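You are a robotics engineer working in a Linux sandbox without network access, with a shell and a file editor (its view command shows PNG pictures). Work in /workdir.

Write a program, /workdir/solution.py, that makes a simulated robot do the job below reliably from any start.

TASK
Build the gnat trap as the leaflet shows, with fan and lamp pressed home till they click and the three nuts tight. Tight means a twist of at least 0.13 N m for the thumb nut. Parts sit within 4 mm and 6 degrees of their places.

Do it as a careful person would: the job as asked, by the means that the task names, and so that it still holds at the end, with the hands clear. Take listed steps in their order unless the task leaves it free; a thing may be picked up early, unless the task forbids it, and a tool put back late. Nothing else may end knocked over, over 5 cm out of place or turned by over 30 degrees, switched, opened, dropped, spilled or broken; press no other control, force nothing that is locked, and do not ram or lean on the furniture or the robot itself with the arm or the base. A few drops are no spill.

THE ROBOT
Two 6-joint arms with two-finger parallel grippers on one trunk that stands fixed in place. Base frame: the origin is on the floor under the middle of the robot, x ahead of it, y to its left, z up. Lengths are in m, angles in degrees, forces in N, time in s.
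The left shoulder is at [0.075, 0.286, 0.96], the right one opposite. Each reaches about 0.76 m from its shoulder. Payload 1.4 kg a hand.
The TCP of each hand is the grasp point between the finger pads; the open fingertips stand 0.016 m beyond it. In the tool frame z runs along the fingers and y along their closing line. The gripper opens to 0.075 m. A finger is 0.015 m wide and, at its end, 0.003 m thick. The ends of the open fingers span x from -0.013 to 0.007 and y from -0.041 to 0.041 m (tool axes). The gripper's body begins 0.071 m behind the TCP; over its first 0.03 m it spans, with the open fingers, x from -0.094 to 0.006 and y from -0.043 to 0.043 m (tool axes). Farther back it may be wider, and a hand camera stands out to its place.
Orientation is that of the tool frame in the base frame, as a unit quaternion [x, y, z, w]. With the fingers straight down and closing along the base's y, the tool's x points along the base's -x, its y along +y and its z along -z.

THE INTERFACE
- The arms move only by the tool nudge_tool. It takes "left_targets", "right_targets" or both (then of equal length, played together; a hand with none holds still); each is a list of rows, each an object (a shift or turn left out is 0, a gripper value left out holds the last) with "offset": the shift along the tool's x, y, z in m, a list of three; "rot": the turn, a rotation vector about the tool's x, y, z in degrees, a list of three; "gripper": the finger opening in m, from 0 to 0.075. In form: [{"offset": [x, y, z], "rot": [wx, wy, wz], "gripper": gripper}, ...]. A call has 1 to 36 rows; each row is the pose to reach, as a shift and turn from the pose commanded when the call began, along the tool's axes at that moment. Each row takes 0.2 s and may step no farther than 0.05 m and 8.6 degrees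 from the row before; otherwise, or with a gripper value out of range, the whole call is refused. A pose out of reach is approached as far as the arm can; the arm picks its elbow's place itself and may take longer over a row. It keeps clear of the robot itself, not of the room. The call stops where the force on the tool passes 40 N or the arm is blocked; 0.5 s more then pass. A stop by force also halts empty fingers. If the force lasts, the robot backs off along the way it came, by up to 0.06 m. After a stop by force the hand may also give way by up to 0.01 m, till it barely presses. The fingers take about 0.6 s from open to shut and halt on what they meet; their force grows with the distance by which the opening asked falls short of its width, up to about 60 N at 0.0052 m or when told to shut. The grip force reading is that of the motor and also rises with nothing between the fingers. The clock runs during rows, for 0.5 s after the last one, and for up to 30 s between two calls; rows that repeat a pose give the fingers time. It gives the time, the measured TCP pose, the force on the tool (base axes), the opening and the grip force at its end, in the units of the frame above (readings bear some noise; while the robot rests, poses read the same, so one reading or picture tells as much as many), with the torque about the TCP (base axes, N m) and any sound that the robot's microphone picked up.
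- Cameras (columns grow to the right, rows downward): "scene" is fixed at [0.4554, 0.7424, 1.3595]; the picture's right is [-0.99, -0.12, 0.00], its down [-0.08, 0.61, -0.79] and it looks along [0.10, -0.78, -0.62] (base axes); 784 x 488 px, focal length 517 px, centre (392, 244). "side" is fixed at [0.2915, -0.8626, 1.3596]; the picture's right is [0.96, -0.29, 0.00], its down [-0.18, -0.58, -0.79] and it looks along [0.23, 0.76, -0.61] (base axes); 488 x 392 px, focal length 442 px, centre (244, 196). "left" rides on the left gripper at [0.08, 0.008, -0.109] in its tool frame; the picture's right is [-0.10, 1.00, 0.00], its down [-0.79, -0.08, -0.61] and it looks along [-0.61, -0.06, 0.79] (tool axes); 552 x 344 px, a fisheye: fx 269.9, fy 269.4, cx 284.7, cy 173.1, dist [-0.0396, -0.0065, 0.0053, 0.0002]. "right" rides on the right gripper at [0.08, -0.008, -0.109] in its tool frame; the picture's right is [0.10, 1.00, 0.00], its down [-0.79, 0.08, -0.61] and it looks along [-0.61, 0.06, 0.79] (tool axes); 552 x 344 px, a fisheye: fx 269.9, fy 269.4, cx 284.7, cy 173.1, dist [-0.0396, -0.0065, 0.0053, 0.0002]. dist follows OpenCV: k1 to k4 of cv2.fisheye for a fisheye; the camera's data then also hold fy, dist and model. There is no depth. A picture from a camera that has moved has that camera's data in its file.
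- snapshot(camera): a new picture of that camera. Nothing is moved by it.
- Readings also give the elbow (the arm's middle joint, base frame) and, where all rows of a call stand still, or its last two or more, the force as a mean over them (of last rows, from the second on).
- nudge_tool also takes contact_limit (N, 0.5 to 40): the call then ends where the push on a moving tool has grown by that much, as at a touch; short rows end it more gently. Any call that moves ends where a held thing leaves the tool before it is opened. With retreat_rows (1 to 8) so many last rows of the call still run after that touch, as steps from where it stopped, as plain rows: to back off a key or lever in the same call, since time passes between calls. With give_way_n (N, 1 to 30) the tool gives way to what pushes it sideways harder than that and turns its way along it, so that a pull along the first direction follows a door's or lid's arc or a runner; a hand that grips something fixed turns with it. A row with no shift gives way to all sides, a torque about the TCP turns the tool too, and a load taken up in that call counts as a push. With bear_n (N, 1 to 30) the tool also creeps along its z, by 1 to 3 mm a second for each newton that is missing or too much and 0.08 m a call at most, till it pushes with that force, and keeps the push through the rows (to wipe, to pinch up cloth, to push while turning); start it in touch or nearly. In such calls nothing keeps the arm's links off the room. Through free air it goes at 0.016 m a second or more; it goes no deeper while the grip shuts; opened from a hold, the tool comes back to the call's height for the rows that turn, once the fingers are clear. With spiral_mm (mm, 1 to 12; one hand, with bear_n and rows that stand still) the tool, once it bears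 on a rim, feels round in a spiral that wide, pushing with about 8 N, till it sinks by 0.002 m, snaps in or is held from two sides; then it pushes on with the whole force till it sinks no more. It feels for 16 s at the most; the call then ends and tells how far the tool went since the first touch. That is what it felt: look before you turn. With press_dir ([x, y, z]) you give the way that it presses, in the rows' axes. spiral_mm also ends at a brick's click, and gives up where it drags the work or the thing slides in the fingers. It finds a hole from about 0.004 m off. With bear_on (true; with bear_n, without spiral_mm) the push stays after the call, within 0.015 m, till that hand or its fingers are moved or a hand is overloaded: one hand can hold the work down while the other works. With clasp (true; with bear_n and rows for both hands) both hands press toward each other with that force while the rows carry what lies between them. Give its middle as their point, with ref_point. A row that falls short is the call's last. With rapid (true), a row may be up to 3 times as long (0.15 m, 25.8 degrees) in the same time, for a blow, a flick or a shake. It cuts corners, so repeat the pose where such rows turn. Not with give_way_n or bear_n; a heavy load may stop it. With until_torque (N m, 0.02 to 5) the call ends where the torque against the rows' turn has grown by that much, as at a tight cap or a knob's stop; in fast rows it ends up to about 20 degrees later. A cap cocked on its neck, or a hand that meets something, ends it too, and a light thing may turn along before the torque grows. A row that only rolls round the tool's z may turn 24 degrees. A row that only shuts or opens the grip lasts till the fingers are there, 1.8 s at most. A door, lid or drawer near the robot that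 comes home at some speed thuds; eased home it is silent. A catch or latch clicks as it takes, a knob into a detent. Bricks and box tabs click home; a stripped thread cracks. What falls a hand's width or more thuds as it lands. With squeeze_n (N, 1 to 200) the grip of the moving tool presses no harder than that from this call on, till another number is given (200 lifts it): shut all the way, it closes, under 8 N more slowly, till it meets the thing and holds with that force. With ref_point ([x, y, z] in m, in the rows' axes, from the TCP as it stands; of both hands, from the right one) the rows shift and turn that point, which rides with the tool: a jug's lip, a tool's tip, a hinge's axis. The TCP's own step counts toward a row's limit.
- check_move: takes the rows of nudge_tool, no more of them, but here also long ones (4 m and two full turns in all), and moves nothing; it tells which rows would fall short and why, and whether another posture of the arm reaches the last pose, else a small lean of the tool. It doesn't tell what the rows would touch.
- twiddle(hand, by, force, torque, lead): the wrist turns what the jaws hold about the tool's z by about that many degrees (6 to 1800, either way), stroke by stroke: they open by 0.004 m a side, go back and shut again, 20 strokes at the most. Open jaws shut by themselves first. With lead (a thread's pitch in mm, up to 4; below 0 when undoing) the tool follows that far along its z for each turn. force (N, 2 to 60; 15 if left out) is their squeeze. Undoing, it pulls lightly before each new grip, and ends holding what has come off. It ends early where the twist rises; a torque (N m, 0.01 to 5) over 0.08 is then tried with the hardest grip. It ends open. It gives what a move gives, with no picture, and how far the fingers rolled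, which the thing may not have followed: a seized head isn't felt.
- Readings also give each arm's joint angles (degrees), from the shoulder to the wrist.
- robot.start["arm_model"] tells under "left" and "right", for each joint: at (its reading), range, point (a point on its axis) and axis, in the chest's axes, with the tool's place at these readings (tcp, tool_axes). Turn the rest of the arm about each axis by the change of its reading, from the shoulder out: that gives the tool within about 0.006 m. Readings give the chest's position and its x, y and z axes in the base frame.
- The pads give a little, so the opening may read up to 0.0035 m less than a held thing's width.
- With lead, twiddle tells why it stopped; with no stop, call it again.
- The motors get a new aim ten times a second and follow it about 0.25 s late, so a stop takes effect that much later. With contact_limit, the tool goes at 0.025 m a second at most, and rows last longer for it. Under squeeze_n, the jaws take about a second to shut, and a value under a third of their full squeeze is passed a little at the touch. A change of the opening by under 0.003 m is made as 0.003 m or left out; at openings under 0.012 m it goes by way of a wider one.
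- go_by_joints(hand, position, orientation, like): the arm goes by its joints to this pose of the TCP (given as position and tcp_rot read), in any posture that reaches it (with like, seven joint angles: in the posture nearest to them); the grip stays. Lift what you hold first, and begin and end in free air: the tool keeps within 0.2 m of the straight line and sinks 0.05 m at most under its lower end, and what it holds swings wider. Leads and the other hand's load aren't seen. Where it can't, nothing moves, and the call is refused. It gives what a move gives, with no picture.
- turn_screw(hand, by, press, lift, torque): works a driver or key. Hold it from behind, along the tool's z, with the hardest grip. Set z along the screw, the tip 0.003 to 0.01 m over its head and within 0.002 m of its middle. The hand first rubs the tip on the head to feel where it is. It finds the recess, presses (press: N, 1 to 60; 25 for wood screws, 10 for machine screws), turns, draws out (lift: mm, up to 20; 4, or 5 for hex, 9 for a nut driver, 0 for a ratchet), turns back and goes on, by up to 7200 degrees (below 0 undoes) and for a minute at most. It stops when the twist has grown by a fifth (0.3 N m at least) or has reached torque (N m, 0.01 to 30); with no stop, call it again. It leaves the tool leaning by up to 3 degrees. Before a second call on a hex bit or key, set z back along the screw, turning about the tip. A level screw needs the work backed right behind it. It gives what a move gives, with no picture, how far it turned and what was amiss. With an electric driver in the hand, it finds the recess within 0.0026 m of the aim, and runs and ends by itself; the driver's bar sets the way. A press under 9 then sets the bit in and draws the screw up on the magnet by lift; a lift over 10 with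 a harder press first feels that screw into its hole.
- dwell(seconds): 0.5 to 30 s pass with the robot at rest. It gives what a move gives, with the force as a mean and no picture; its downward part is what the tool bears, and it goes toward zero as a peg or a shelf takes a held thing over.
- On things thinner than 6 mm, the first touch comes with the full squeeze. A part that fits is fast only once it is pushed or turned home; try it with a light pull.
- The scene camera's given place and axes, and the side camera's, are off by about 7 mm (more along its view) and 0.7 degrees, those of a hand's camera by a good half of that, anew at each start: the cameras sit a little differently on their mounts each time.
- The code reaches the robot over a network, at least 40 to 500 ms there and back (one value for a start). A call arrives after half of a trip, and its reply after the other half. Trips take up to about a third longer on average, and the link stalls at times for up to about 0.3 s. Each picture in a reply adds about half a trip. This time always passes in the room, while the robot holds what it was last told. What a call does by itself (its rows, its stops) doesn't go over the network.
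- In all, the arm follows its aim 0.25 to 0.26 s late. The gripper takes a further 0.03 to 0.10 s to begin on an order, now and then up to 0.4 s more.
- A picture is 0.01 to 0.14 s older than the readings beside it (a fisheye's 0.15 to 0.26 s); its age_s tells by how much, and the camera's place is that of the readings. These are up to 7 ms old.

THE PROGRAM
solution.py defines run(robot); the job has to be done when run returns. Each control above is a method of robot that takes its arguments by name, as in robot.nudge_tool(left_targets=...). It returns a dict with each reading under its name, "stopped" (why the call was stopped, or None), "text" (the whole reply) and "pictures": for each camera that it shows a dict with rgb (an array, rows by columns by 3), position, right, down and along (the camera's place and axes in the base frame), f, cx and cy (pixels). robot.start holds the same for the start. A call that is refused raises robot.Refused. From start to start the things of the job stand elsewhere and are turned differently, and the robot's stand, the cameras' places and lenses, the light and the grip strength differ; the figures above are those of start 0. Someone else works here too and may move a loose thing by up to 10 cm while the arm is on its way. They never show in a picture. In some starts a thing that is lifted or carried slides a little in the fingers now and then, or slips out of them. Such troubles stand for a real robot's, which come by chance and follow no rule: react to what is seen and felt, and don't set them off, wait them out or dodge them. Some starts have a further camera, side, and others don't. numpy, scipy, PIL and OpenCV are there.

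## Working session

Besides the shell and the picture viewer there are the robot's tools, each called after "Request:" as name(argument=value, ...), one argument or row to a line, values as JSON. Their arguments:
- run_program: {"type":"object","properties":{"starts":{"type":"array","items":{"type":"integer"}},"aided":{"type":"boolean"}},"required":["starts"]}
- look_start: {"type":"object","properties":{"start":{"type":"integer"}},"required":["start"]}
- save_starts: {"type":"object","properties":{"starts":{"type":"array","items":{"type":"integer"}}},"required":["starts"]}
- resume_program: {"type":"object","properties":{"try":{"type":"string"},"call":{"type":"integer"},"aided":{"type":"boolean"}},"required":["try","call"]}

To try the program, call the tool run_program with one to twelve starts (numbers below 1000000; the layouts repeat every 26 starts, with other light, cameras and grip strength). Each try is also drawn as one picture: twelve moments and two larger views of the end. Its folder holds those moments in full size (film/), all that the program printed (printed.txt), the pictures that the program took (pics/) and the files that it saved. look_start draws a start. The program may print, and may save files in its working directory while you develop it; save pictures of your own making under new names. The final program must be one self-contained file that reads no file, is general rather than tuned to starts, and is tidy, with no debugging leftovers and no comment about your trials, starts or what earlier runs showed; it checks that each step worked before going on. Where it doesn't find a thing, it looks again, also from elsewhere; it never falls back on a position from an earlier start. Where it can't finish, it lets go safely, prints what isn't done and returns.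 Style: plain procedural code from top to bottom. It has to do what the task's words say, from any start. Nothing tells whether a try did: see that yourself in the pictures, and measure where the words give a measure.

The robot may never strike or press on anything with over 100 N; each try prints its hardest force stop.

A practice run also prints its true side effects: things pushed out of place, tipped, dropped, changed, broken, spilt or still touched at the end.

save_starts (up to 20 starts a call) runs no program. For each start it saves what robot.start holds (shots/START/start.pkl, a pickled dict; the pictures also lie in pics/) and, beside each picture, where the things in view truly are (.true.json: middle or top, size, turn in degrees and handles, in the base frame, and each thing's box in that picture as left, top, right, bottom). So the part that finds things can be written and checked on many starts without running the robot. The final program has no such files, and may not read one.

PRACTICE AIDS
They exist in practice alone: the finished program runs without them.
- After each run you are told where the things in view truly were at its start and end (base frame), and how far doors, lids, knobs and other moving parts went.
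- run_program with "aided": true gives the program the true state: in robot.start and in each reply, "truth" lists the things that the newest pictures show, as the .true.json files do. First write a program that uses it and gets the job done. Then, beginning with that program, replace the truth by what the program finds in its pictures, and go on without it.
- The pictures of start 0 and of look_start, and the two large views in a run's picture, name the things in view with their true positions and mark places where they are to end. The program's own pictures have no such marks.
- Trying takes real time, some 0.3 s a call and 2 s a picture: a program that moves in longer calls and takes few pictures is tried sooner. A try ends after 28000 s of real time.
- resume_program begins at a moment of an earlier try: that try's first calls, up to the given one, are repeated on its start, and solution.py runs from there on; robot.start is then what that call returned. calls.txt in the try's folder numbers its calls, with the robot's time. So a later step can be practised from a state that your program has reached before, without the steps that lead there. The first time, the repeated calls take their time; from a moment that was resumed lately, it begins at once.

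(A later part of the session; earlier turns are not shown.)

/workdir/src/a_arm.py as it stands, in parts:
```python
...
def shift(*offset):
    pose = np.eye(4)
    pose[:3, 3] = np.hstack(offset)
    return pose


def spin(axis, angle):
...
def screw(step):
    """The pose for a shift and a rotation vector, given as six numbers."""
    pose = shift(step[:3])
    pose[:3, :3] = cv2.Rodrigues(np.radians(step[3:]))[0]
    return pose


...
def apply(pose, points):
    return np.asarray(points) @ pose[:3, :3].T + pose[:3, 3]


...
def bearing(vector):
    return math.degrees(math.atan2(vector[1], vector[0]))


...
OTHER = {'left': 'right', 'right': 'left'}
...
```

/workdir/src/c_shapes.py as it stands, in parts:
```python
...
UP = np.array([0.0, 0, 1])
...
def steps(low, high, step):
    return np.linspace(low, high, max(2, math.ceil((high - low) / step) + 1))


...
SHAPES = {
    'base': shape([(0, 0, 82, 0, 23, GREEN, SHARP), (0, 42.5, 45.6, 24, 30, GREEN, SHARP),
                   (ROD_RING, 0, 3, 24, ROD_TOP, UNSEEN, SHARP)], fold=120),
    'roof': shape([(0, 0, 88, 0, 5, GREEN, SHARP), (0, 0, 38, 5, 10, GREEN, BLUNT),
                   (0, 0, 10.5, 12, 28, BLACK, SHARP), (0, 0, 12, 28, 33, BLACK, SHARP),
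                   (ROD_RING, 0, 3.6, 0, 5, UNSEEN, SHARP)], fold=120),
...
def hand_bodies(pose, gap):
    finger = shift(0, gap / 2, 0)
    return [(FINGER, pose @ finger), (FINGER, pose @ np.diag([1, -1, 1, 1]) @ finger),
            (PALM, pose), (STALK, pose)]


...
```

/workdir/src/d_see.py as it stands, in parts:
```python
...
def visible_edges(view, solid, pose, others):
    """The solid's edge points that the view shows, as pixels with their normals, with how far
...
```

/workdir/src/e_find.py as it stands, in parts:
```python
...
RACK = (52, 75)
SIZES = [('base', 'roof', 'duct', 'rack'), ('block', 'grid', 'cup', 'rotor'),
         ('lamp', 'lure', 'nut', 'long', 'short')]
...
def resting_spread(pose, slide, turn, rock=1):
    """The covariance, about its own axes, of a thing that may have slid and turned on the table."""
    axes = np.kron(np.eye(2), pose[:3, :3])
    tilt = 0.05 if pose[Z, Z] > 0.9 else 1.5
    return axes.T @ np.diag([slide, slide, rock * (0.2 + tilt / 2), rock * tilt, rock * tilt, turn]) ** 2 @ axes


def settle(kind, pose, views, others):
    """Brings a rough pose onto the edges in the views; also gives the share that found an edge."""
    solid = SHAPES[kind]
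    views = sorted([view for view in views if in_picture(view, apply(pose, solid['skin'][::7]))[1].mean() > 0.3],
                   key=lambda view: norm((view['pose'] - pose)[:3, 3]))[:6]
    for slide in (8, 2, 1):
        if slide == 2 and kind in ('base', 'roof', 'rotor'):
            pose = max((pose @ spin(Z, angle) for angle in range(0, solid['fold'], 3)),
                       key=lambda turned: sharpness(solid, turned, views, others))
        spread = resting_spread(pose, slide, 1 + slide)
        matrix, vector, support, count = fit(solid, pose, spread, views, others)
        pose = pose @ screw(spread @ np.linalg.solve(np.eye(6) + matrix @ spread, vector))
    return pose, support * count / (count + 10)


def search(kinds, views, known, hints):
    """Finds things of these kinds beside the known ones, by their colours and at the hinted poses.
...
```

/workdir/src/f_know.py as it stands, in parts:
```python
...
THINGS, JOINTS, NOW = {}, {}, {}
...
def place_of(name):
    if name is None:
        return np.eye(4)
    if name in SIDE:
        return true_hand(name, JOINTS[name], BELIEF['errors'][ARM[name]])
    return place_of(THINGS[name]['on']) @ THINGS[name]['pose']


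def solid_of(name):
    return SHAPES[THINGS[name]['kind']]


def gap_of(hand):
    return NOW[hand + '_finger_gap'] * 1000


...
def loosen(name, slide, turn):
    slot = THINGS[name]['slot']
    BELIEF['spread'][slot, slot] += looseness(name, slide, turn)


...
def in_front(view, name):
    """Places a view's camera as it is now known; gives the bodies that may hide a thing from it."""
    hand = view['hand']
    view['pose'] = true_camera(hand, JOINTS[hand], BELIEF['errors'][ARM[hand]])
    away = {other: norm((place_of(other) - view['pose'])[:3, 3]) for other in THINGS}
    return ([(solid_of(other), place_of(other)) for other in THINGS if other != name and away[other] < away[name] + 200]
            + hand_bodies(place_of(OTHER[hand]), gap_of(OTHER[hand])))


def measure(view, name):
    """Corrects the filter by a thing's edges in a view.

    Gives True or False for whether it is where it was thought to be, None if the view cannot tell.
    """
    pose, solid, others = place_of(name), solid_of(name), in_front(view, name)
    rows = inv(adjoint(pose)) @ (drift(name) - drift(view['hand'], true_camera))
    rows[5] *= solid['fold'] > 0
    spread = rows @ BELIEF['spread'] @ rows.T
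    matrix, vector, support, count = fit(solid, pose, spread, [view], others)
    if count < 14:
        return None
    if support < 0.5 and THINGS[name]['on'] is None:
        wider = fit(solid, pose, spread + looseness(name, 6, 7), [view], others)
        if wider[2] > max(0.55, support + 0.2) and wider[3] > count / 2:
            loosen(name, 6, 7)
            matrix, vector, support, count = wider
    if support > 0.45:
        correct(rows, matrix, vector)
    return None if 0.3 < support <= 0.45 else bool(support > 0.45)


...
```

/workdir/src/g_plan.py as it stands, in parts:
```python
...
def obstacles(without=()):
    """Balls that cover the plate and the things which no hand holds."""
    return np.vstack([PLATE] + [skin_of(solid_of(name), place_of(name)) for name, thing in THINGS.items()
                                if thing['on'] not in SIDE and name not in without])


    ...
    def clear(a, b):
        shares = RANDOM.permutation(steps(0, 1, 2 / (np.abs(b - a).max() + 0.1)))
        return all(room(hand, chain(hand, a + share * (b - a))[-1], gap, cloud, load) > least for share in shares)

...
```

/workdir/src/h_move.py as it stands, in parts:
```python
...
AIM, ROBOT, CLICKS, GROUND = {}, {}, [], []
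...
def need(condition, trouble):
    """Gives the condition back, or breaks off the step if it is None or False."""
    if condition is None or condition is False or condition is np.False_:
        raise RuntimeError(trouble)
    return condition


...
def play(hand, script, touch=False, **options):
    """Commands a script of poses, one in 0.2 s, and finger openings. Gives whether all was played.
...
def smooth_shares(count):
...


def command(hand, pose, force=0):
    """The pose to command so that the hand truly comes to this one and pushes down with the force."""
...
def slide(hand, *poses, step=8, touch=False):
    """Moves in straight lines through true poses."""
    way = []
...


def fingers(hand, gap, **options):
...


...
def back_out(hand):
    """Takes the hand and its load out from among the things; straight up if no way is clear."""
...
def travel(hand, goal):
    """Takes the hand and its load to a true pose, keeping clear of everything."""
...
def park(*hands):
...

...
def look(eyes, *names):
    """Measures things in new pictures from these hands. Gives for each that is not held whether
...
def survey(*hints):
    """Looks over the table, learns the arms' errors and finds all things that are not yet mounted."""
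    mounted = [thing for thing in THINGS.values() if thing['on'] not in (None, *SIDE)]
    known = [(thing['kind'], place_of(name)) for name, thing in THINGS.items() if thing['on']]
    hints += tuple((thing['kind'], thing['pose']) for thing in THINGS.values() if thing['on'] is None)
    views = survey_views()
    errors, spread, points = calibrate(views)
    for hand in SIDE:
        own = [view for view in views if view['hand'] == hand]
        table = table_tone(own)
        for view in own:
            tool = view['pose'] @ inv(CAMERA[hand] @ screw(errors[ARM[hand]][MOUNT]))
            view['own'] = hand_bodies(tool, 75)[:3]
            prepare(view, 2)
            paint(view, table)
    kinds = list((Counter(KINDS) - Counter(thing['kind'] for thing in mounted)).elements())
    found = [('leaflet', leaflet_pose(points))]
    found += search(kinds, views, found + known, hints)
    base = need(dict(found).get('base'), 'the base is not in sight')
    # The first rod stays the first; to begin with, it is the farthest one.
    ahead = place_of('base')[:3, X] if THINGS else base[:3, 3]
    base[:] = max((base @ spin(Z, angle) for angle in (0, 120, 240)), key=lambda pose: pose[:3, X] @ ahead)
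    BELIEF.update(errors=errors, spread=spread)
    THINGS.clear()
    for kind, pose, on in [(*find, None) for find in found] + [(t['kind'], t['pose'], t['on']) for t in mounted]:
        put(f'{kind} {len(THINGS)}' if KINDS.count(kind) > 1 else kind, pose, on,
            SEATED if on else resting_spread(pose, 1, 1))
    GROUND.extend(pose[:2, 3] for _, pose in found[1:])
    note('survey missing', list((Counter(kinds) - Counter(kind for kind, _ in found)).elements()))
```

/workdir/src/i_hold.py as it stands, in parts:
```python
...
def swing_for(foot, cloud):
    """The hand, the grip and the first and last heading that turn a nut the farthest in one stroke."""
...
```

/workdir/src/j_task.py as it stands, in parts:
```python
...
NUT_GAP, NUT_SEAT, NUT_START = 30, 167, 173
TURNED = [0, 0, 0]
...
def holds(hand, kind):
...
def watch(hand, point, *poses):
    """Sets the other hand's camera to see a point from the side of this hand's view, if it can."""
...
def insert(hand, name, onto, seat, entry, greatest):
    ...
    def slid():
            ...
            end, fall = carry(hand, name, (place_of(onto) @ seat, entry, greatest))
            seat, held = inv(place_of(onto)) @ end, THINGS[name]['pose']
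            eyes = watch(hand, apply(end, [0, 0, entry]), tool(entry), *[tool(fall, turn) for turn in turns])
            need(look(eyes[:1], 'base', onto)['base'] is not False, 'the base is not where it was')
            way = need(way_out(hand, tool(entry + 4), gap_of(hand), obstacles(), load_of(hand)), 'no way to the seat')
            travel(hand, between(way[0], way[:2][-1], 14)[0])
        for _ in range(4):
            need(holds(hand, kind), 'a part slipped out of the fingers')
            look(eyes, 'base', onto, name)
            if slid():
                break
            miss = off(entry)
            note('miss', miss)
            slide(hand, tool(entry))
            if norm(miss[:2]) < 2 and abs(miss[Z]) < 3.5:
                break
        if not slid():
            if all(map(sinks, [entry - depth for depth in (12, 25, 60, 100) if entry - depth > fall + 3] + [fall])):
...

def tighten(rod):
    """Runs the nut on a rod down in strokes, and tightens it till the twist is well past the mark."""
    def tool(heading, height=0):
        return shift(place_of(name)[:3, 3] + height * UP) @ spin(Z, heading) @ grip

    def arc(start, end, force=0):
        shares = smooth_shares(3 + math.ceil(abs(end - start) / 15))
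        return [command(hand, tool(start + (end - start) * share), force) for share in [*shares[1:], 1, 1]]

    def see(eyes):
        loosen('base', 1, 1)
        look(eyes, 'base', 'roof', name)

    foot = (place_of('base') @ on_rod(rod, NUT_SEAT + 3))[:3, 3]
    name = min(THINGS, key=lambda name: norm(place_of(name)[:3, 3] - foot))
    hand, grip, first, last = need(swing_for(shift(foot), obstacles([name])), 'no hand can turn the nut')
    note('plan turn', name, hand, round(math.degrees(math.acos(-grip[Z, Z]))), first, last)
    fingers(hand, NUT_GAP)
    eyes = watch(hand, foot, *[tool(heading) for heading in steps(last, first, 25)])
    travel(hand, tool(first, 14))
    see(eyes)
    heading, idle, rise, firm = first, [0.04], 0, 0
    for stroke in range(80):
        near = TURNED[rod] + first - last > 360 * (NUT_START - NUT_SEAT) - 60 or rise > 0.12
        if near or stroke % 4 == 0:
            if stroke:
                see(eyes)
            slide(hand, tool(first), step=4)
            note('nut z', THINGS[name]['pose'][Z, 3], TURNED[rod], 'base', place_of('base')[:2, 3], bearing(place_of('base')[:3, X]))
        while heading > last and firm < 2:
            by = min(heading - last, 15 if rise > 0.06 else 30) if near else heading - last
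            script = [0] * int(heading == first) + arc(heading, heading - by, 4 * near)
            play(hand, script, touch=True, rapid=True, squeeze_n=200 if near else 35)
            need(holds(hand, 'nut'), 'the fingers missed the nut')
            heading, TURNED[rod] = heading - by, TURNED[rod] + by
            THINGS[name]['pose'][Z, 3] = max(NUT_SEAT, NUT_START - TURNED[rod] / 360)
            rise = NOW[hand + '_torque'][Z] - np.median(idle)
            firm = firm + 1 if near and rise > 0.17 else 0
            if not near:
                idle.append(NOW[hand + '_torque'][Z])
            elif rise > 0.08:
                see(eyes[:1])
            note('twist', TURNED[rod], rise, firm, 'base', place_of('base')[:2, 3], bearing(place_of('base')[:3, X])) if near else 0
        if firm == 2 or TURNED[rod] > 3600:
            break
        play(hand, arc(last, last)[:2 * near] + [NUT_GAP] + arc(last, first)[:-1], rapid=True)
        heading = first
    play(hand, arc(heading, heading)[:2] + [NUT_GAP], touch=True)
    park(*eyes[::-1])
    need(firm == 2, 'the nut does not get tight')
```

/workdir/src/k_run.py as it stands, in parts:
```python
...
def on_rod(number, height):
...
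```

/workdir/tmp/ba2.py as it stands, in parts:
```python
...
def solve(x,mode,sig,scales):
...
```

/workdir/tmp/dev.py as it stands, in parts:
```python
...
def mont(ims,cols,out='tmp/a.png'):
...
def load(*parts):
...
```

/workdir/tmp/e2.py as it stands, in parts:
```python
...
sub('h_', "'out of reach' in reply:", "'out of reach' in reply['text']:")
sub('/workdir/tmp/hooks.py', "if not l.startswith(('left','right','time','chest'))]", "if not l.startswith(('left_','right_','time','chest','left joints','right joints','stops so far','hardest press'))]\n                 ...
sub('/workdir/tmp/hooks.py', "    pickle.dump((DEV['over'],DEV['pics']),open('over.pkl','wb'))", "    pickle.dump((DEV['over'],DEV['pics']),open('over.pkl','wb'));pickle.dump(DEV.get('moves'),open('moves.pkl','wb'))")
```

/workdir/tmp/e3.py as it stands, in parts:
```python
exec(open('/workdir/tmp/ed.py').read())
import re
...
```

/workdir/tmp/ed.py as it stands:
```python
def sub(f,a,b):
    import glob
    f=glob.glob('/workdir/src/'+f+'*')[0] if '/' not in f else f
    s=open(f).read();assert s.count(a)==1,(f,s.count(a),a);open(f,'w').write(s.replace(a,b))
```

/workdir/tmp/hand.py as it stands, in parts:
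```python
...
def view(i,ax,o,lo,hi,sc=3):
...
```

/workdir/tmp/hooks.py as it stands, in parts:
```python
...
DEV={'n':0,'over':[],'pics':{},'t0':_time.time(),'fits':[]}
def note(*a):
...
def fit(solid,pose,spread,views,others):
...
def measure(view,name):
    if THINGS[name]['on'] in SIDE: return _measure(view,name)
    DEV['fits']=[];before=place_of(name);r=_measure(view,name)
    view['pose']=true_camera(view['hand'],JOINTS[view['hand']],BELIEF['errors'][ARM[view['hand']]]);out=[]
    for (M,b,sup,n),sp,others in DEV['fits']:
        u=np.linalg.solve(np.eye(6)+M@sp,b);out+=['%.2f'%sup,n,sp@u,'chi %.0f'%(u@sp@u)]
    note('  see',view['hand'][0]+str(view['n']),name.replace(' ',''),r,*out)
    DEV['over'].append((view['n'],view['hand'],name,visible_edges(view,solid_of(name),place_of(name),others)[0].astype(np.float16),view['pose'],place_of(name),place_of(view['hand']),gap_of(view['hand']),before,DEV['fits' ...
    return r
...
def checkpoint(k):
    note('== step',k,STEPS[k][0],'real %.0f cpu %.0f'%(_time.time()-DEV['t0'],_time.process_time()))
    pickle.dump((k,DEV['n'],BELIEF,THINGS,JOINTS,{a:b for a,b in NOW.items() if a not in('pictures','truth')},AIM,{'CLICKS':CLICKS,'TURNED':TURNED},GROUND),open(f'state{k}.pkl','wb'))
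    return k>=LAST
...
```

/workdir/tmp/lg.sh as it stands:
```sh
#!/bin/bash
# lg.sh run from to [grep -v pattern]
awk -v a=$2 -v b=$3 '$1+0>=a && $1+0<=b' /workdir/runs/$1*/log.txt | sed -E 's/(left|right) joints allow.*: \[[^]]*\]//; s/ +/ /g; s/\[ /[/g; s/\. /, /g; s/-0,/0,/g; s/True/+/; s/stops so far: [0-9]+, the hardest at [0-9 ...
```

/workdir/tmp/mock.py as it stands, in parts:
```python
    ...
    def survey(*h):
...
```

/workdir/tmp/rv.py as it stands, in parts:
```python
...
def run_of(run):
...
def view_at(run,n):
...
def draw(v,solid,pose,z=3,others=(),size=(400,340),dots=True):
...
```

```bash
cd /workdir; W=150 tmp/lg.sh 026 1320 1376 'see [lr][0-9]+ base| r 1[0-9] .*gap(29|30)' | sed 's/^ *//'; grep -n " find" runs/026*/log.txt | tail -5
```

```text
1320 r 30 t2506 z217.1 F [-5.7 -0.6 -1.6] T-0.01 gap20.4/26 
1321 held nut6 [-0.4 -0.1 0.5 -0.6 -0.5 0, ] 0.96 | still 0.96
1322 l 2 t2508 z284.0 F [0.2 0, 0.4] T0.00 gap74.9/0 
1323 l 28 t2514 z292.0 F [-0.8 2.2 -1.1] T0.02 gap74.9/0 
1325 r 2 t2516 z212.3 F [-3.3 -0.3 -0.9] T0.01 gap20.4/26 
1327 held nut6 [-0.1 0, 0.3 -0.4 0, 0, ] 0.92 0.96 | still 0.92 0.96
1327 miss [1.3 0.7 11.5]
1328 r 3 t2519 z199.2 F [5, 0.4 0, ] T0.01 gap20.4/26 
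1330 held nut6 [-0.2 0, 0.2 -0.1 -0.1 0, ] 0.91 0.94 | still 0.91 0.94
1330 miss [-1.4 0.1 -1.6]
1331 r 2 t2521 z199.8 F [0.1 -0.5 -1, ] T0.02 gap20.4/26 
1332 r 4 t2523 z195.6 F [-4.7 -0.7 -0.2] T0.01 gap19.6/26 
1332 down 0.0 [-1, -1.4 -0.2] -0.2
1332 thread 60
1333 r 15 t2527 z196.5 F [-10.2 -1.1 0.7] T0.05 gap19.6/26 
1334 r 2 t2529 z198.2 F [-1.1 -0.8 0.4] T0.00 gap26.6/0 
1335 r 6 t2531 z225.1 F [3.8 0.4 1.5] T0.02 gap26.6/0 
1337 see l1336 nut6 + 0.51 39 [1.3 -5.3 2.2 -2.6 -2.9 0, ] chi 7
1337 see r1337 nut6 + 0.80 65 [-3.7 -3.7 0.2 -3.8 -3.7 0, ] chi 14
1337 seen [+] [-0.3 -1.9 0.5 -6.3 -6.6 0, ]
1338 r 15 t2536 z284.3 F [1.2 -0.6 0, ] T-0.01 gap26.6/0 
1339 l 28 t2542 z281.4 F [2.6 0.6 1.3] T0.04 gap74.9/0 
1339 == step 20 a nut's tightening real 3776 cpu 61
1339 plan turn nut 6 right 35 25.0 -75.0
1340 r 2 t2544 z284.2 F [1, -0.8 0, ] T0.00 gap29.6/0 
1341 l 2 t2545 z281.4 F [0.5 0.3 0.7] T0.02 gap74.9/0 
1342 l 28 t2552 z284.9 F [-0.2 2.4 -2.1] T0.05 gap74.9/0 
1344 r 5 t2557 z214.7 F [-1.5 0.8 0.9] T0.04 gap29.6/0 
1346 see l1345 roof False 0.29 130 [-2.9 -0.2 -0.1 0, 0, 0.2] chi 2
1346 see r1346 roof False 0.16 124 [-0.5 2.7 1.3 0, -0.2 0.6] chi 3
1346 see l1345 nut6 + 0.45 33 [0.4 -1.8 0.4 -0.1 -0.1 0, ] chi 1
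1346 see r1346 nut6 + 0.52 79 [-1.7 -0.8 0.6 -0.4 -0.1 0, ] chi 1
1347 r 5 t2560 z200.9 F [-0.6 -0.4 0.6] T-0.02 gap29.6/0 
1347 nut z 173.02 0 base [562.2 -215, ] -14.56
1348 r 13 t2564 z195.9 F [-4.4 -2, 0.8] T0.02 gap19.6/31 + 35 
1350 r 13 t2570 z194.8 F [-0.2 -0.1 3.7] T0.03 gap19.4/32 + 35 
1352 r 13 t2578 z194.7 F [-3.7 -2.3 0.9] T0.04 gap19.4/32 + 35 
1354 r 13 t2584 z195.0 F [-4.9 -2.5 0.3] T0.01 gap19.4/32 + 35 
1357 see l1356 roof None 0.33 126 [-3, -0.1 0.2 0, 0, 1.1] chi 3
1357 see r1357 roof False 0.22 121 [-2.1 1.7 0.1 0, 0, 1.2] chi 2
1357 see l1356 nut6 + 0.79 14 [-1, -0.6 0.1 0, 0, 0, ] chi 1
1357 see r1357 nut6 None 0.40 65 [-3.2 -0.2 0.5 -0.2 0.1 0, ] chi 4
1358 r 2 t2590 z198.1 F [-2.3 -0.1 -1.1] T-0.03 gap30.4/0 
1358 nut z 171.89 400.0 base [562.6 -215.4] -14.0
1359 r 13 t2593 z194.2 F [-4.2 -2.1 1.9] T-0.01 gap19.4/32 + 35 
1361 r 13 t2600 z193.4 F [-5.1 -1.7 0.6] T0.02 gap19.6/32 + 35 
1363 r 13 t2608 z193.8 F [-5.3 -1.4 3.4] T0.04 gap19.6/32 + 35 
1365 r 13 t2615 z193.4 F [-4.8 -1.7 2.3] T0.04 gap19.4/32 + 35 
1368 see l1367 roof None 0.35 124 [-4.1 0.5 0.4 0, 0, 1.6] chi 5
1368 see r1368 roof False 0.23 126 [0, -3, -2.5 -0.2 0.3 -0.9] chi 5
1368 see l1367 nut6 None 0.25 12 [-0.4 -0.5 0, 0, 0, 0, ] chi 0
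1368 see r1368 nut6 None 0.45 83 [-0.9 1.4 -1.4 0.2 -0.1 0, ] chi 2
1369 r 2 t2620 z196.7 F [0.8 0.5 0.2] T0.01 gap30.4/0 
1369 nut z 170.78 800.0 base [562.6 -215.4] -14.0
1370 r 13 t2624 z192.9 F [-5, -2.9 2.1] T0.02 gap19.4/32 + 35 
1372 r 13 t2631 z192.7 F [-5.4 -1.4 2.9] T0.05 gap19.4/32 + 35 
1374 r 13 t2638 z190.9 F [-1.9 -0.9 -0.7] T-0.02 gap0.0/3 + 35 
1374 TROUBLE the fingers missed the nut 1644
1375 r 2 t2639 z191.3 F [-1.8 -0.4 -0.3] T0.00 gap10.0/0 
1376 r 5 t2641 z230.1 F [-3.8 -1.9 -0.3] T0.00 gap10.0/0 
621:1545   find rack 1.03 [ 393.2 -302.2   -1. ] 1.0
622:1545   find block 0.97 [337.4 -84.5  -0.8] 1.0
648:1587   find base 0.63 [ 534.3 -233.8   -0.8] 1.0
649:1587   find rack 1.07 [ 392.3 -302.4   -0.6] 1.0
650:1587   find block 0.99 [337.3 -84.8  -1. ] 1.0
```

```bash
cd /workdir; W=150 tmp/lg.sh 026 1290 1330 '  \. |nut6|held|miss|twist' | sed 's/^ *//'; python3 tmp/ov.py 026 1299 1303 1326 1327
```

```text
1290 see l1289 base + 0.69 125 [-1.1 0.4 0, 0, 0, -0.1] chi 1
1290 see r1290 base None 0.00 0 [0, 0, 0, 0, 0, 0.] chi 0
1290 see l1289 roof + 0.74 73 [0.2 -0.2 0, 0, 0, -0.1] chi 1
1290 see r1290 roof + 0.68 146 [0, -1.8 -0.7 -0.1 0.1 -0.1] chi 2
1290 see l1289 nut5 None 0.67 12 [-0.4 0.1 0, 0, 0, 0, ] chi 0
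1290 see r1290 nut5 + 0.60 62 [2, -0.7 0.2 0.1 0, 0, ] chi 8
1291 r 2 t2454 z191.8 F [-2.9 -0.4 -0.3] T0.01 gap30.2/0 
1291 nut z 167.03 2200.0 base [567.6 -213.6] -15.45
1292 r 7 t2456 z191.3 F [1.3 0.2 3.4] T0.11 gap19.2/55 + 200 
1293 see l1293 base + 0.71 133 [-0.2 0.3 0, 0, 0, 0.2] chi 0
1293 see l1293 roof + 0.65 77 [0.2 -0.2 0, 0, 0, -0.2] chi 1
1293 see l1293 nut5 None 0.00 0 [0, 0, 0, 0, 0, 0.] chi 0
1294 r 6 t2458 z191.6 F [5.2 0, 4.4] T0.12 gap19.2/55 + 200 
1295 see l1295 base + 0.64 135 [-0.2 0.1 0, 0, 0, 0.6] chi 0
1295 see l1295 roof + 0.71 77 [0.2 -0.2 0, 0, 0, -0.1] chi 1
1295 see l1295 nut5 None 0.00 0 [0, 0, 0, 0, 0, 0.] chi 0
1296 r 6 t2461 z191.5 F [2.6 -1.8 4.8] T0.18 gap19.2/55 + 200 
1297 see l1297 base + 0.65 134 [-0.2 0.2 0, 0, 0, 0.4] chi 0
1297 see l1297 roof + 0.72 76 [0.2 -0.1 0, 0, 0, -0.2] chi 0
1297 see l1297 nut5 None 0.00 0 [0, 0, 0, 0, 0, 0.] chi 0
1298 r 6 t2463 z190.5 F [-0.7 -4.1 1.5] T0.14 gap19.2/55 + 200 
1299 see l1299 base + 0.33 123 [-0.1 -1, 0, 0, 0, 0.8] chi 1 0.62 165 [-9.1 -3.9 0, 0, 0, -2.4] chi 3
1299 see l1299 roof + 0.71 79 [-0.1 -0.1 0, 0, 0, 0.1] chi 0
1299 see l1299 nut5 None 0.08 12 [-0.6 0.3 0, 0, 0, 0, ] chi 1
1300 r 6 t2465 z191.3 F [5.7 -2.5 0.3] T0.26 gap19.2/55 + 200 
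1301 see l1301 base False 0.27 126 [-0.3 -0.7 0, 0, 0, 0.1] chi 0 0.39 199 [-10, -16.3 0, 0, 0, 5.8] chi 11
1301 see l1301 roof False 0.18 74 [-0.2 -1.1 0, 0, 0, 0, ] chi 1
1301 see l1301 nut5 None 0.43 14 [3.2 -1.9 0, 0, 0, 0, ] chi 5
1302 r 6 t2467 z189.7 F [0.4 -4.2 0.1] T0.29 gap19.2/55 + 200 
1303 see l1303 base False 0.28 128 [-1.2 -0.7 0, 0, 0, -0.4] chi 1 0.39 210 [-10.9 -20.1 0.1 0, 0, 1.4] chi 14
1303 see l1303 roof False 0.23 78 [-1.8 2.1 0, 0, 0, 0, ] chi 4
1303 see l1303 nut5 None 0.40 20 [3.5 -1.6 0, 0, 0, 0, ] chi 3
1304 r 3 t2469 z189.8 F [-1.2 -2.8 -1, ] T-0.01 gap30.4/1 
1305 r 5 t2471 z229.2 F [-3.5 -2.3 -1.7] T0.02 gap30.2/0 
1306 r 20 t2476 z283.6 F [0.1 0.1 0.1] T-0.03 gap30.2/0 
1307 l 24 t2481 z284.0 F [1.7 0.6 -0.4] T-0.02 gap74.9/0 
1307 == step 19 a nut real 3662 cpu 54
1307 plan nut 6 right 5 1.5
1308 r 2 t2485 z283.5 F [1.5 -1.2 1.6] T0.01 gap36.3/0 
1309 r 8 t2487 z127.7 F [-0.2 -0.2 0.7] T0.00 gap36.3/0 
1311 r 6 t2489 z77.3 F [1.8 -1.4 -0.7] T0.03 gap36.3/0 
1313 r 8 t2492 z24.4 F [-0.8 1, 1.6] T0.03 gap36.3/0 
1315 r 2 t2493 z23.7 F [-0.6 -0.3 1.1] T0.03 gap36.3/0 
1316 r 2 t2495 z24.0 F [0, -0.6 0.2] T-0.02 gap20.4/27 30 
1317 r 2 t2496 z29.5 F [0.5 0.2 -1.9] T0.05 gap20.4/26 
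1319 r 6 t2499 z75.7 F [0.9 -0.3 -1.8] T0.03 gap20.4/26 
1320 r 30 t2506 z217.1 F [-5.7 -0.6 -1.6] T-0.01 gap20.4/26 
1321 see r1321 base False 0.20 76 [-1.3 -0.8 -0.4 -0.1 0.1 0, ] chi 0 0.18 85 [-3.2 -0.3 -0.1 0, 0, -3.4] chi 0
1322 l 2 t2508 z284.0 F [0.2 0, 0.4] T0.00 gap74.9/0 
1323 l 28 t2514 z292.0 F [-0.8 2.2 -1.1] T0.02 gap74.9/0 
1324 see l1324 base None 0.39 89 [3.9 -0.7 3.6 -0.2 -0.3 0, ] chi 3 0.42 161 [-0.3 1.9 1.7 0, -0.1 11.4] chi 3
1325 r 2 t2516 z212.3 F [-3.3 -0.3 -0.9] T0.01 gap20.4/26 
1327 see l1326 base None 0.31 86 [2.8 0.2 0.7 0, -0.1 -0.5] chi 1 0.42 212 [-10.1 -15.7 3.1 -0.1 -0.3 -0.6] chi 10
1327 see r1327 base False 0.22 78 [-3.5 -2.5 -1, -0.2 0.3 0.1] chi 3 0.24 168 [-13.8 -23.3 -0.1 0, 0, 6.5] chi 19
1328 r 3 t2519 z199.2 F [5, 0.4 0, ] T0.01 gap20.4/26 
1330 see l1329 base None 0.36 80 [1.5 2.3 0.3 0, 0, 0.1] chi 1 0.40 212 [-9.9 -14.2 1.8 -0.1 -0.1 0.5] chi 8
1330 see r1330 base False 0.14 78 [-1.7 0.2 -0.3 0, 0.1 0, ] chi 1 0.24 170 [-15.3 -23.5 -0.5 -0.1 0.1 -5.6] chi 20
```

View /workdir/tmp/a.png

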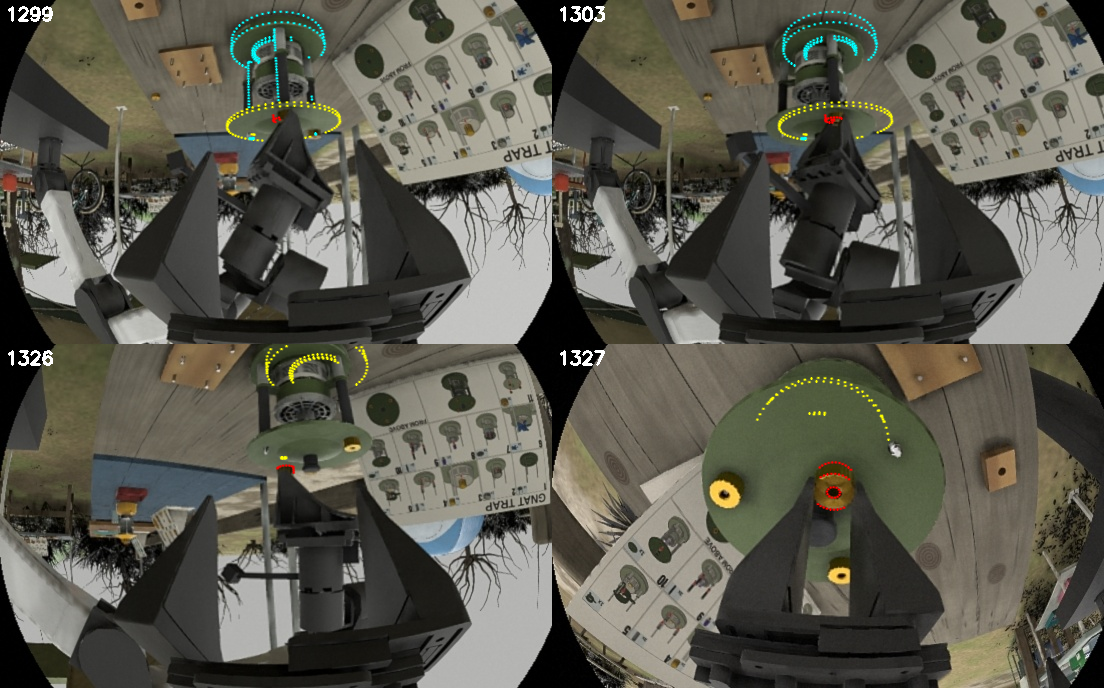

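```bash
cd /workdir; cat > tmp/e.py <<'E'
exec(open('/workdir/tmp/ed.py').read())
sub('f_','''def gap_of(hand):''','''def family(name):
    """A thing and all that is mounted on it."""
    return [name] + [part for other, thing in THINGS.items() if thing['on'] == name for part in family(other)]


def whole(name):
    """The solid of a thing's family."""
    tubes = []
    for part in family(name):
        pose = inv(place_of(name)) @ place_of(part)
        tubes += [(*apply(pose, [x, y, 0])[:2], inner, outer, bottom + pose[Z, 3], top + pose[Z, 3], *rest)
                  for x, y, inner, outer, bottom, top, *rest in solid_of(part)['tubes']]
    return dict(solid_of(name), tubes=np.reshape(tubes, (-1, 8)))


def gap_of(hand):''')
sub('f_','''    return ([(solid_of(other), place_of(other)) for other in THINGS if other != name and away[other] < away[name] + 200]
            + hand_bodies(place_of(OTHER[hand]), gap_of(OTHER[hand])))
''','''    others = [other for other in THINGS.keys() - family(name) if away[other] < away[name] + 200]
    return ([(solid_of(other), place_of(other)) for other in others]
            + hand_bodies(place_of(OTHER[hand]), gap_of(OTHER[hand])))
''')
sub('f_',"pose, solid, others = place_of(name), solid_of(name), in_front(view, name)","pose, solid, others = place_of(name), whole(name), in_front(view, name)")
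sub('e_',"SIZES = [('base',","SIZES = [('trap',")
sub('e_',"kind in ('base', 'roof', 'rotor')","kind in ('trap', 'roof', 'rotor')")
sub('e_',"for angle in range(0, solid['fold'], 3)),","for angle in np.arange(-0.5, 0.5, 0.025) * solid['fold']),")
sub('h_','''    known = [(thing['kind'], place_of(name)) for name, thing in THINGS.items() if thing['on']]
    hints += tuple((thing['kind'], thing['pose']) for thing in THINGS.values() if thing['on'] is None)
''','''    hints += tuple((thing['kind'].replace('base', 'trap'), thing['pose'])
                   for thing in THINGS.values() if thing['on'] is None)
    SHAPES['trap'] = whole('base') if THINGS else SHAPES['base']
''')
sub('h_','''    found += search(kinds, views, found + known, hints)
''','''    found += [(kind.replace('trap', 'base'), pose) for kind, pose in search(kinds, views, found, hints)]
''')
sub('h_',"Counter(kind for kind, _ in found)).elements()))","Counter(kind.replace('base','trap') for kind, _ in found)).elements()))")
sub('j_','''            look(eyes, 'base', onto, name)
            if slid():''','''            need(look(eyes, 'base', onto, name)['base'], 'the base is not where it was')
            if slid():''')
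s=open('src/j_task.py').read();s=s[:s.index('def tighten(')]+'''def tighten(rod):
    """Runs the nut on a rod down in strokes, and tightens it till the twist is well past the mark.
    In the last strokes the hand bears down on it, so that the base does not turn along."""
    def tool(heading, height=0):
        return shift(place_of(name)[:3, 3] + height * UP) @ spin(Z, heading) @ grip

    def arc(start, end, force=0):
        shares = smooth_shares(3 + math.ceil(abs(end - start) / 15))
        return [command(hand, tool(start + (end - start) * share), force) for share in [*shares[1:], 1, 1]]

    def twist(script, squeeze):
        need(play(hand, script, touch=True, rapid=True, squeeze_n=squeeze), 'the hand met something')
        need(holds(hand, 'nut'), 'the fingers missed the nut')
        return NOW[hand + '_torque'][Z]

    def see():
        loosen('base', 1.5, 1.5)
        return look(eyes, 'base', name)['base']

    foot = (place_of('base') @ on_rod(rod, NUT_SEAT + 3))[:3, 3]
    name = min(THINGS, key=lambda name: norm(place_of(name)[:3, 3] - foot))
    hand, grip, first, last = need(swing_for(shift(foot), obstacles([name])), 'no hand can turn the nut')
    note('plan turn', name, hand, round(math.degrees(math.acos(-grip[Z, Z]))), first, last)
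    fingers(hand, NUT_GAP)
    eyes = watch(hand, foot, *[tool(heading) for heading in steps(last, first, 25)])
    travel(hand, tool(first, 14))
    rise, firm = 0, 0
    for stroke in range(80):
        near = TURNED[rod] + first - last > 360 * (NUT_START - NUT_SEAT) - 60 or rise > 0.15
        if near or stroke % 4 == 0:
            need(see(), 'the base is not where it was')
            slide(hand, tool(first), step=4)
            note('nut z', THINGS[name]['pose'][Z, 3], TURNED[rod], 'base', place_of('base')[:2, 3], bearing(place_of('base')[:3, X]))
        heading, idle = first, 0
        if near:
            idle = twist([0] + [command(hand, tool(first), force) for force in (5, 10, 15, 20, 20, 20)], 200)
            idle = np.mean([idle] + [twist([AIM[hand]] * 2, 200) for _ in range(2)])
            note('idle', idle, NOW[hand + '_wrist_force'])
        while heading > last and firm < 2:
            by = min(heading - last, 15 if rise > 0.1 else 25) if near else heading - last
            script = arc(heading, heading - by, 20) if near else [0] + arc(heading, heading - by)
            rise = twist(script, 200 if near else 35) - idle
            if near and rise > 0.15:
                rise = np.mean([rise] + [twist([AIM[hand]] * 2, 200) - idle for _ in range(2)])
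            heading, TURNED[rod] = heading - by, TURNED[rod] + by
            THINGS[name]['pose'][Z, 3] = max(NUT_SEAT, NUT_START - TURNED[rod] / 360)
            firm = firm + 1 if near and rise > 0.22 else 0
            note('twist', TURNED[rod], rise, firm, NOW[hand + '_wrist_force']) if near else 0
        release = [command(hand, tool(heading), force) for force in (12, 5, 0, 0)] * near + [NUT_GAP]
        if firm == 2 or TURNED[rod] > 3600:
            break
        play(hand, release + arc(last, first)[:-1], rapid=True)
    play(hand, release, touch=True)
    back_out(hand)
    seen = see()
    note('tight', seen, THINGS[name]['pose'][Z, 3], TURNED[rod], 'base', place_of('base')[:2, 3], bearing(place_of('base')[:3, X]))
    park(*eyes[::-1])
    need(firm == 2, 'the nut does not get tight')
    if not seen:
        survey()
'''
open('src/j_task.py','w').write(s)
h='/workdir/tmp/hooks.py'
sub(h,"DEV['over'].append((view['n'],view['hand'],name,visible_edges(view,solid_of(name),place_of(name),others)[0].astype(np.float16),view['pose'],place_of(name),place_of(view['hand']),gap_of(view['hand']),before,","DEV['over'].append((view['n'],view['hand'],name,visible_edges(view,whole(name),place_of(name),others)[0].astype(np.float16),view['pose'],place_of(name),place_of(view['hand']),gap_of(view['hand']),before,")
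sub(h,"open(f'state{k}.pkl','wb')","open(f'state{k}_{DEV[\"n\"]}.pkl','wb')")
E
python3 tmp/e.py; cat > tmp/t5.py <<'E'
exec(open('/workdir/tmp/rv.py').read());load('f_know')
ims=[]
for run,st,ns in(('026','state18',(1219,1220,1289,1290,1299,1301)),('023_start29','state12',range(760,800)),('023_start29','state9',range(400,440)),('023_start30','state6',range(370,390))):
    T=pickle.load(open(glob.glob(f'runs/{run}*/{st}.pkl')[0],'rb'))[3];THINGS.clear();THINGS.update(T);O=run_of(run)[0];k=0
    for n in ns:
        if not any(e[0]==n and e[2]=='base' for e in O) or k>5: continue
        k+=1;v=view_at(run,n);P=v['things']['base'];THINGS['base']['pose']=P;W=whole('base')
        oth=[(solid_of(o),place_of(o)) for o in family('base')[1:]];sp=resting_spread(P,1.5,1.5)+np.diag([0,0,1,.1,.1,0]);out=[]
        for so,ot,s in((SHAPES['base'],oth,sp),(W,[],sp),(W,[],sp+resting_spread(P,6,7,0))):
            t=time.time();M,b,sup,c=fit(so,P,s,[v],ot);u=s@np.linalg.solve(np.eye(6)+M@s,b);out+=['%.2f'%sup,c,u[[0,1,2,5]].round(1),'%.2fs'%(time.time()-t)]
        print(run,n,v['hand'][0],*out)
        if n in(1219,1220,1301) or k==3 and run!='026': ims.append(draw(v,W,P@screw(u),1.3,size=(500,400)))
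mont(ims,3)
E
python3 tmp/t5.py
```

```text
026 1220 l 0.71 129 [ 0.9  0.6 -0.1  0.2] 0.02s 0.69 651 [ 0.8  0.7 -0.  -0.3] 0.07s 0.70 653 [ 0.8  1.   0.1 -0.3] 0.08s
026 1289 l 0.72 135 [-0.1  0.   0.   0.1] 0.03s 0.61 669 [-0.1 -0.  -0.1 -0.6] 0.06s 0.61 669 [-0.1  0.  -0.1 -0.6] 0.06s
026 1290 r 0.00 0 [0. 0. 0. 0.] 0.00s 0.51 288 [ 0.5 -0.2  0.1  0.1] 0.09s 0.56 281 [ 0.5 -0.3 -0.   3. ] 0.09s
026 1299 l 0.71 134 [-0.2 -0.   0.1  0.1] 0.02s 0.65 659 [-0.4 -0.1 -0.2 -4.5] 0.06s 0.65 657 [-0.5 -0.1 -0.2 -5. ] 0.07s
026 1301 l 0.31 124 [-0.6 -0.5  0.   0.1] 0.03s 0.34 664 [ 0.6 -1.   0.7 -3. ] 0.07s 0.44 660 [ -7.3 -13.6   0.2  -2. ] 0.07s
023_start29 766 r 0.75 69 [-0.6 -0.1 -0.3 -0. ] 0.02s 0.80 290 [-1.2 -0.1 -0.4  0.1] 0.05s 0.80 288 [-1.4 -0.1 -0.3  0.2] 0.05s
023_start29 769 l 0.69 226 [-0.8  0.7  0.4 -0.7] 0.03s 0.72 615 [-0.2  0.5  0.5  0.4] 0.05s 0.71 616 [-0.4  0.9  0.7  0.4] 0.06s
023_start29 773 l 0.72 225 [0.7 0.7 0.6 0.1] 0.03s 0.73 615 [0.6 0.4 0.4 0.6] 0.05s 0.73 614 [0.7 0.5 0.4 0.7] 0.06s
023_start29 774 r 0.66 74 [ 0.3 -0.1  0.6  0.1] 0.02s 0.80 299 [-0.   0.1  0.1  0.1] 0.05s 0.80 300 [0.  0.1 0.1 0.2] 0.05s
023_start29 776 l 0.63 226 [ 0.8  0.5  0.3 -0.1] 0.03s 0.69 614 [0.8 0.3 0.4 0.7] 0.05s 0.71 618 [1.  0.2 0.2 1. ] 0.06s
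023_start29 777 r 0.72 74 [ 0.6 -0.1 -0.1  0.2] 0.02s 0.83 303 [0.2 0.1 0.2 0.3] 0.05s 0.83 303 [0.2 0.1 0.2 0.3] 0.05s
023_start29 400 r 0.68 300 [-0.2 -0.5  0.4  0.1] 0.03s 0.72 667 [ 0.2 -0.   0.2  0.1] 0.05s 0.72 667 [0.2 0.  0.2 0.1] 0.05s
023_start29 401 l 0.80 395 [0.3 0.1 0.2 0.1] 0.04s 0.70 570 [ 0.9 -0.3 -0.3 -0.7] 0.06s 0.76 575 [ 0.1  0.1 -0.3  0.3] 0.07s
023_start29 403 r 0.70 299 [-0.1 -0.3  0.1  0.1] 0.03s 0.71 667 [ 0.2 -0.   0.   0. ] 0.04s 0.70 667 [ 0.3  0.1 -0.   0. ] 0.05s
023_start29 404 l 0.75 395 [0.7 0.1 0.  0.1] 0.04s 0.68 592 [ 0.3 -0.2 -0.3 -0. ] 0.07s 0.71 587 [ 0.2 -0.1 -0.2  0.2] 0.07s
023_start29 406 r 0.69 301 [-0.1 -0.2  0.1  0.2] 0.03s 0.71 667 [ 0.2  0.1 -0.   0.1] 0.04s 0.72 667 [ 0.3  0.2 -0.1  0.1] 0.05s
023_start29 407 l 0.81 388 [-0.2 -0.1  0.   0.1] 0.05s 0.72 601 [-0.2 -0.3 -0.   0.1] 0.08s 0.72 601 [-0.2 -0.3 -0.   0.1] 0.08s
023_start30 378 l 0.74 288 [-0.1  0.  -0.1  0.1] 0.03s 0.66 701 [-0.2 -0.1  0.6  0.1] 0.05s 0.66 701 [-0.2 -0.2  0.7  0. ] 0.05s
023_start30 381 r 0.70 333 [-0.5 -0.5  0.4  0. ] 0.03s 0.65 674 [-0.4 -0.6  0.6 -0. ] 0.04s 0.64 674 [-0.6 -0.8  0.8 -0. ] 0.05s
023_start30 385 r 0.68 337 [-0.5 -0.5  0.8 -0. ] 0.03s 0.65 673 [-0.  -0.2  0.6 -0.1] 0.04s 0.64 673 [-0.1 -0.3  0.6 -0.1] 0.04s
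023_start30 386 l 0.70 284 [-0.4 -0.1 -0.3  0.2] 0.03s 0.65 685 [-0.1 -0.4 -0.6 -0.1] 0.05s 0.60 686 [-0.3 -0.2 -0.2 -0.1] 0.05s
023_start30 388 r 0.71 332 [-0.2 -0.4  0.3 -0. ] 0.03s 0.68 673 [ 0.2 -0.1 -0.  -0.1] 0.04s 0.68 673 [ 0.2 -0.1 -0.  -0.1] 0.05s
023_start30 389 l 0.73 277 [-0.7  0.4 -0.9  0.2] 0.03s 0.56 679 [ 0.9 -1.2 -0.8 -0.9] 0.06s 0.62 679 [ 0.   0.1 -0.2  0.1] 0.05s
```

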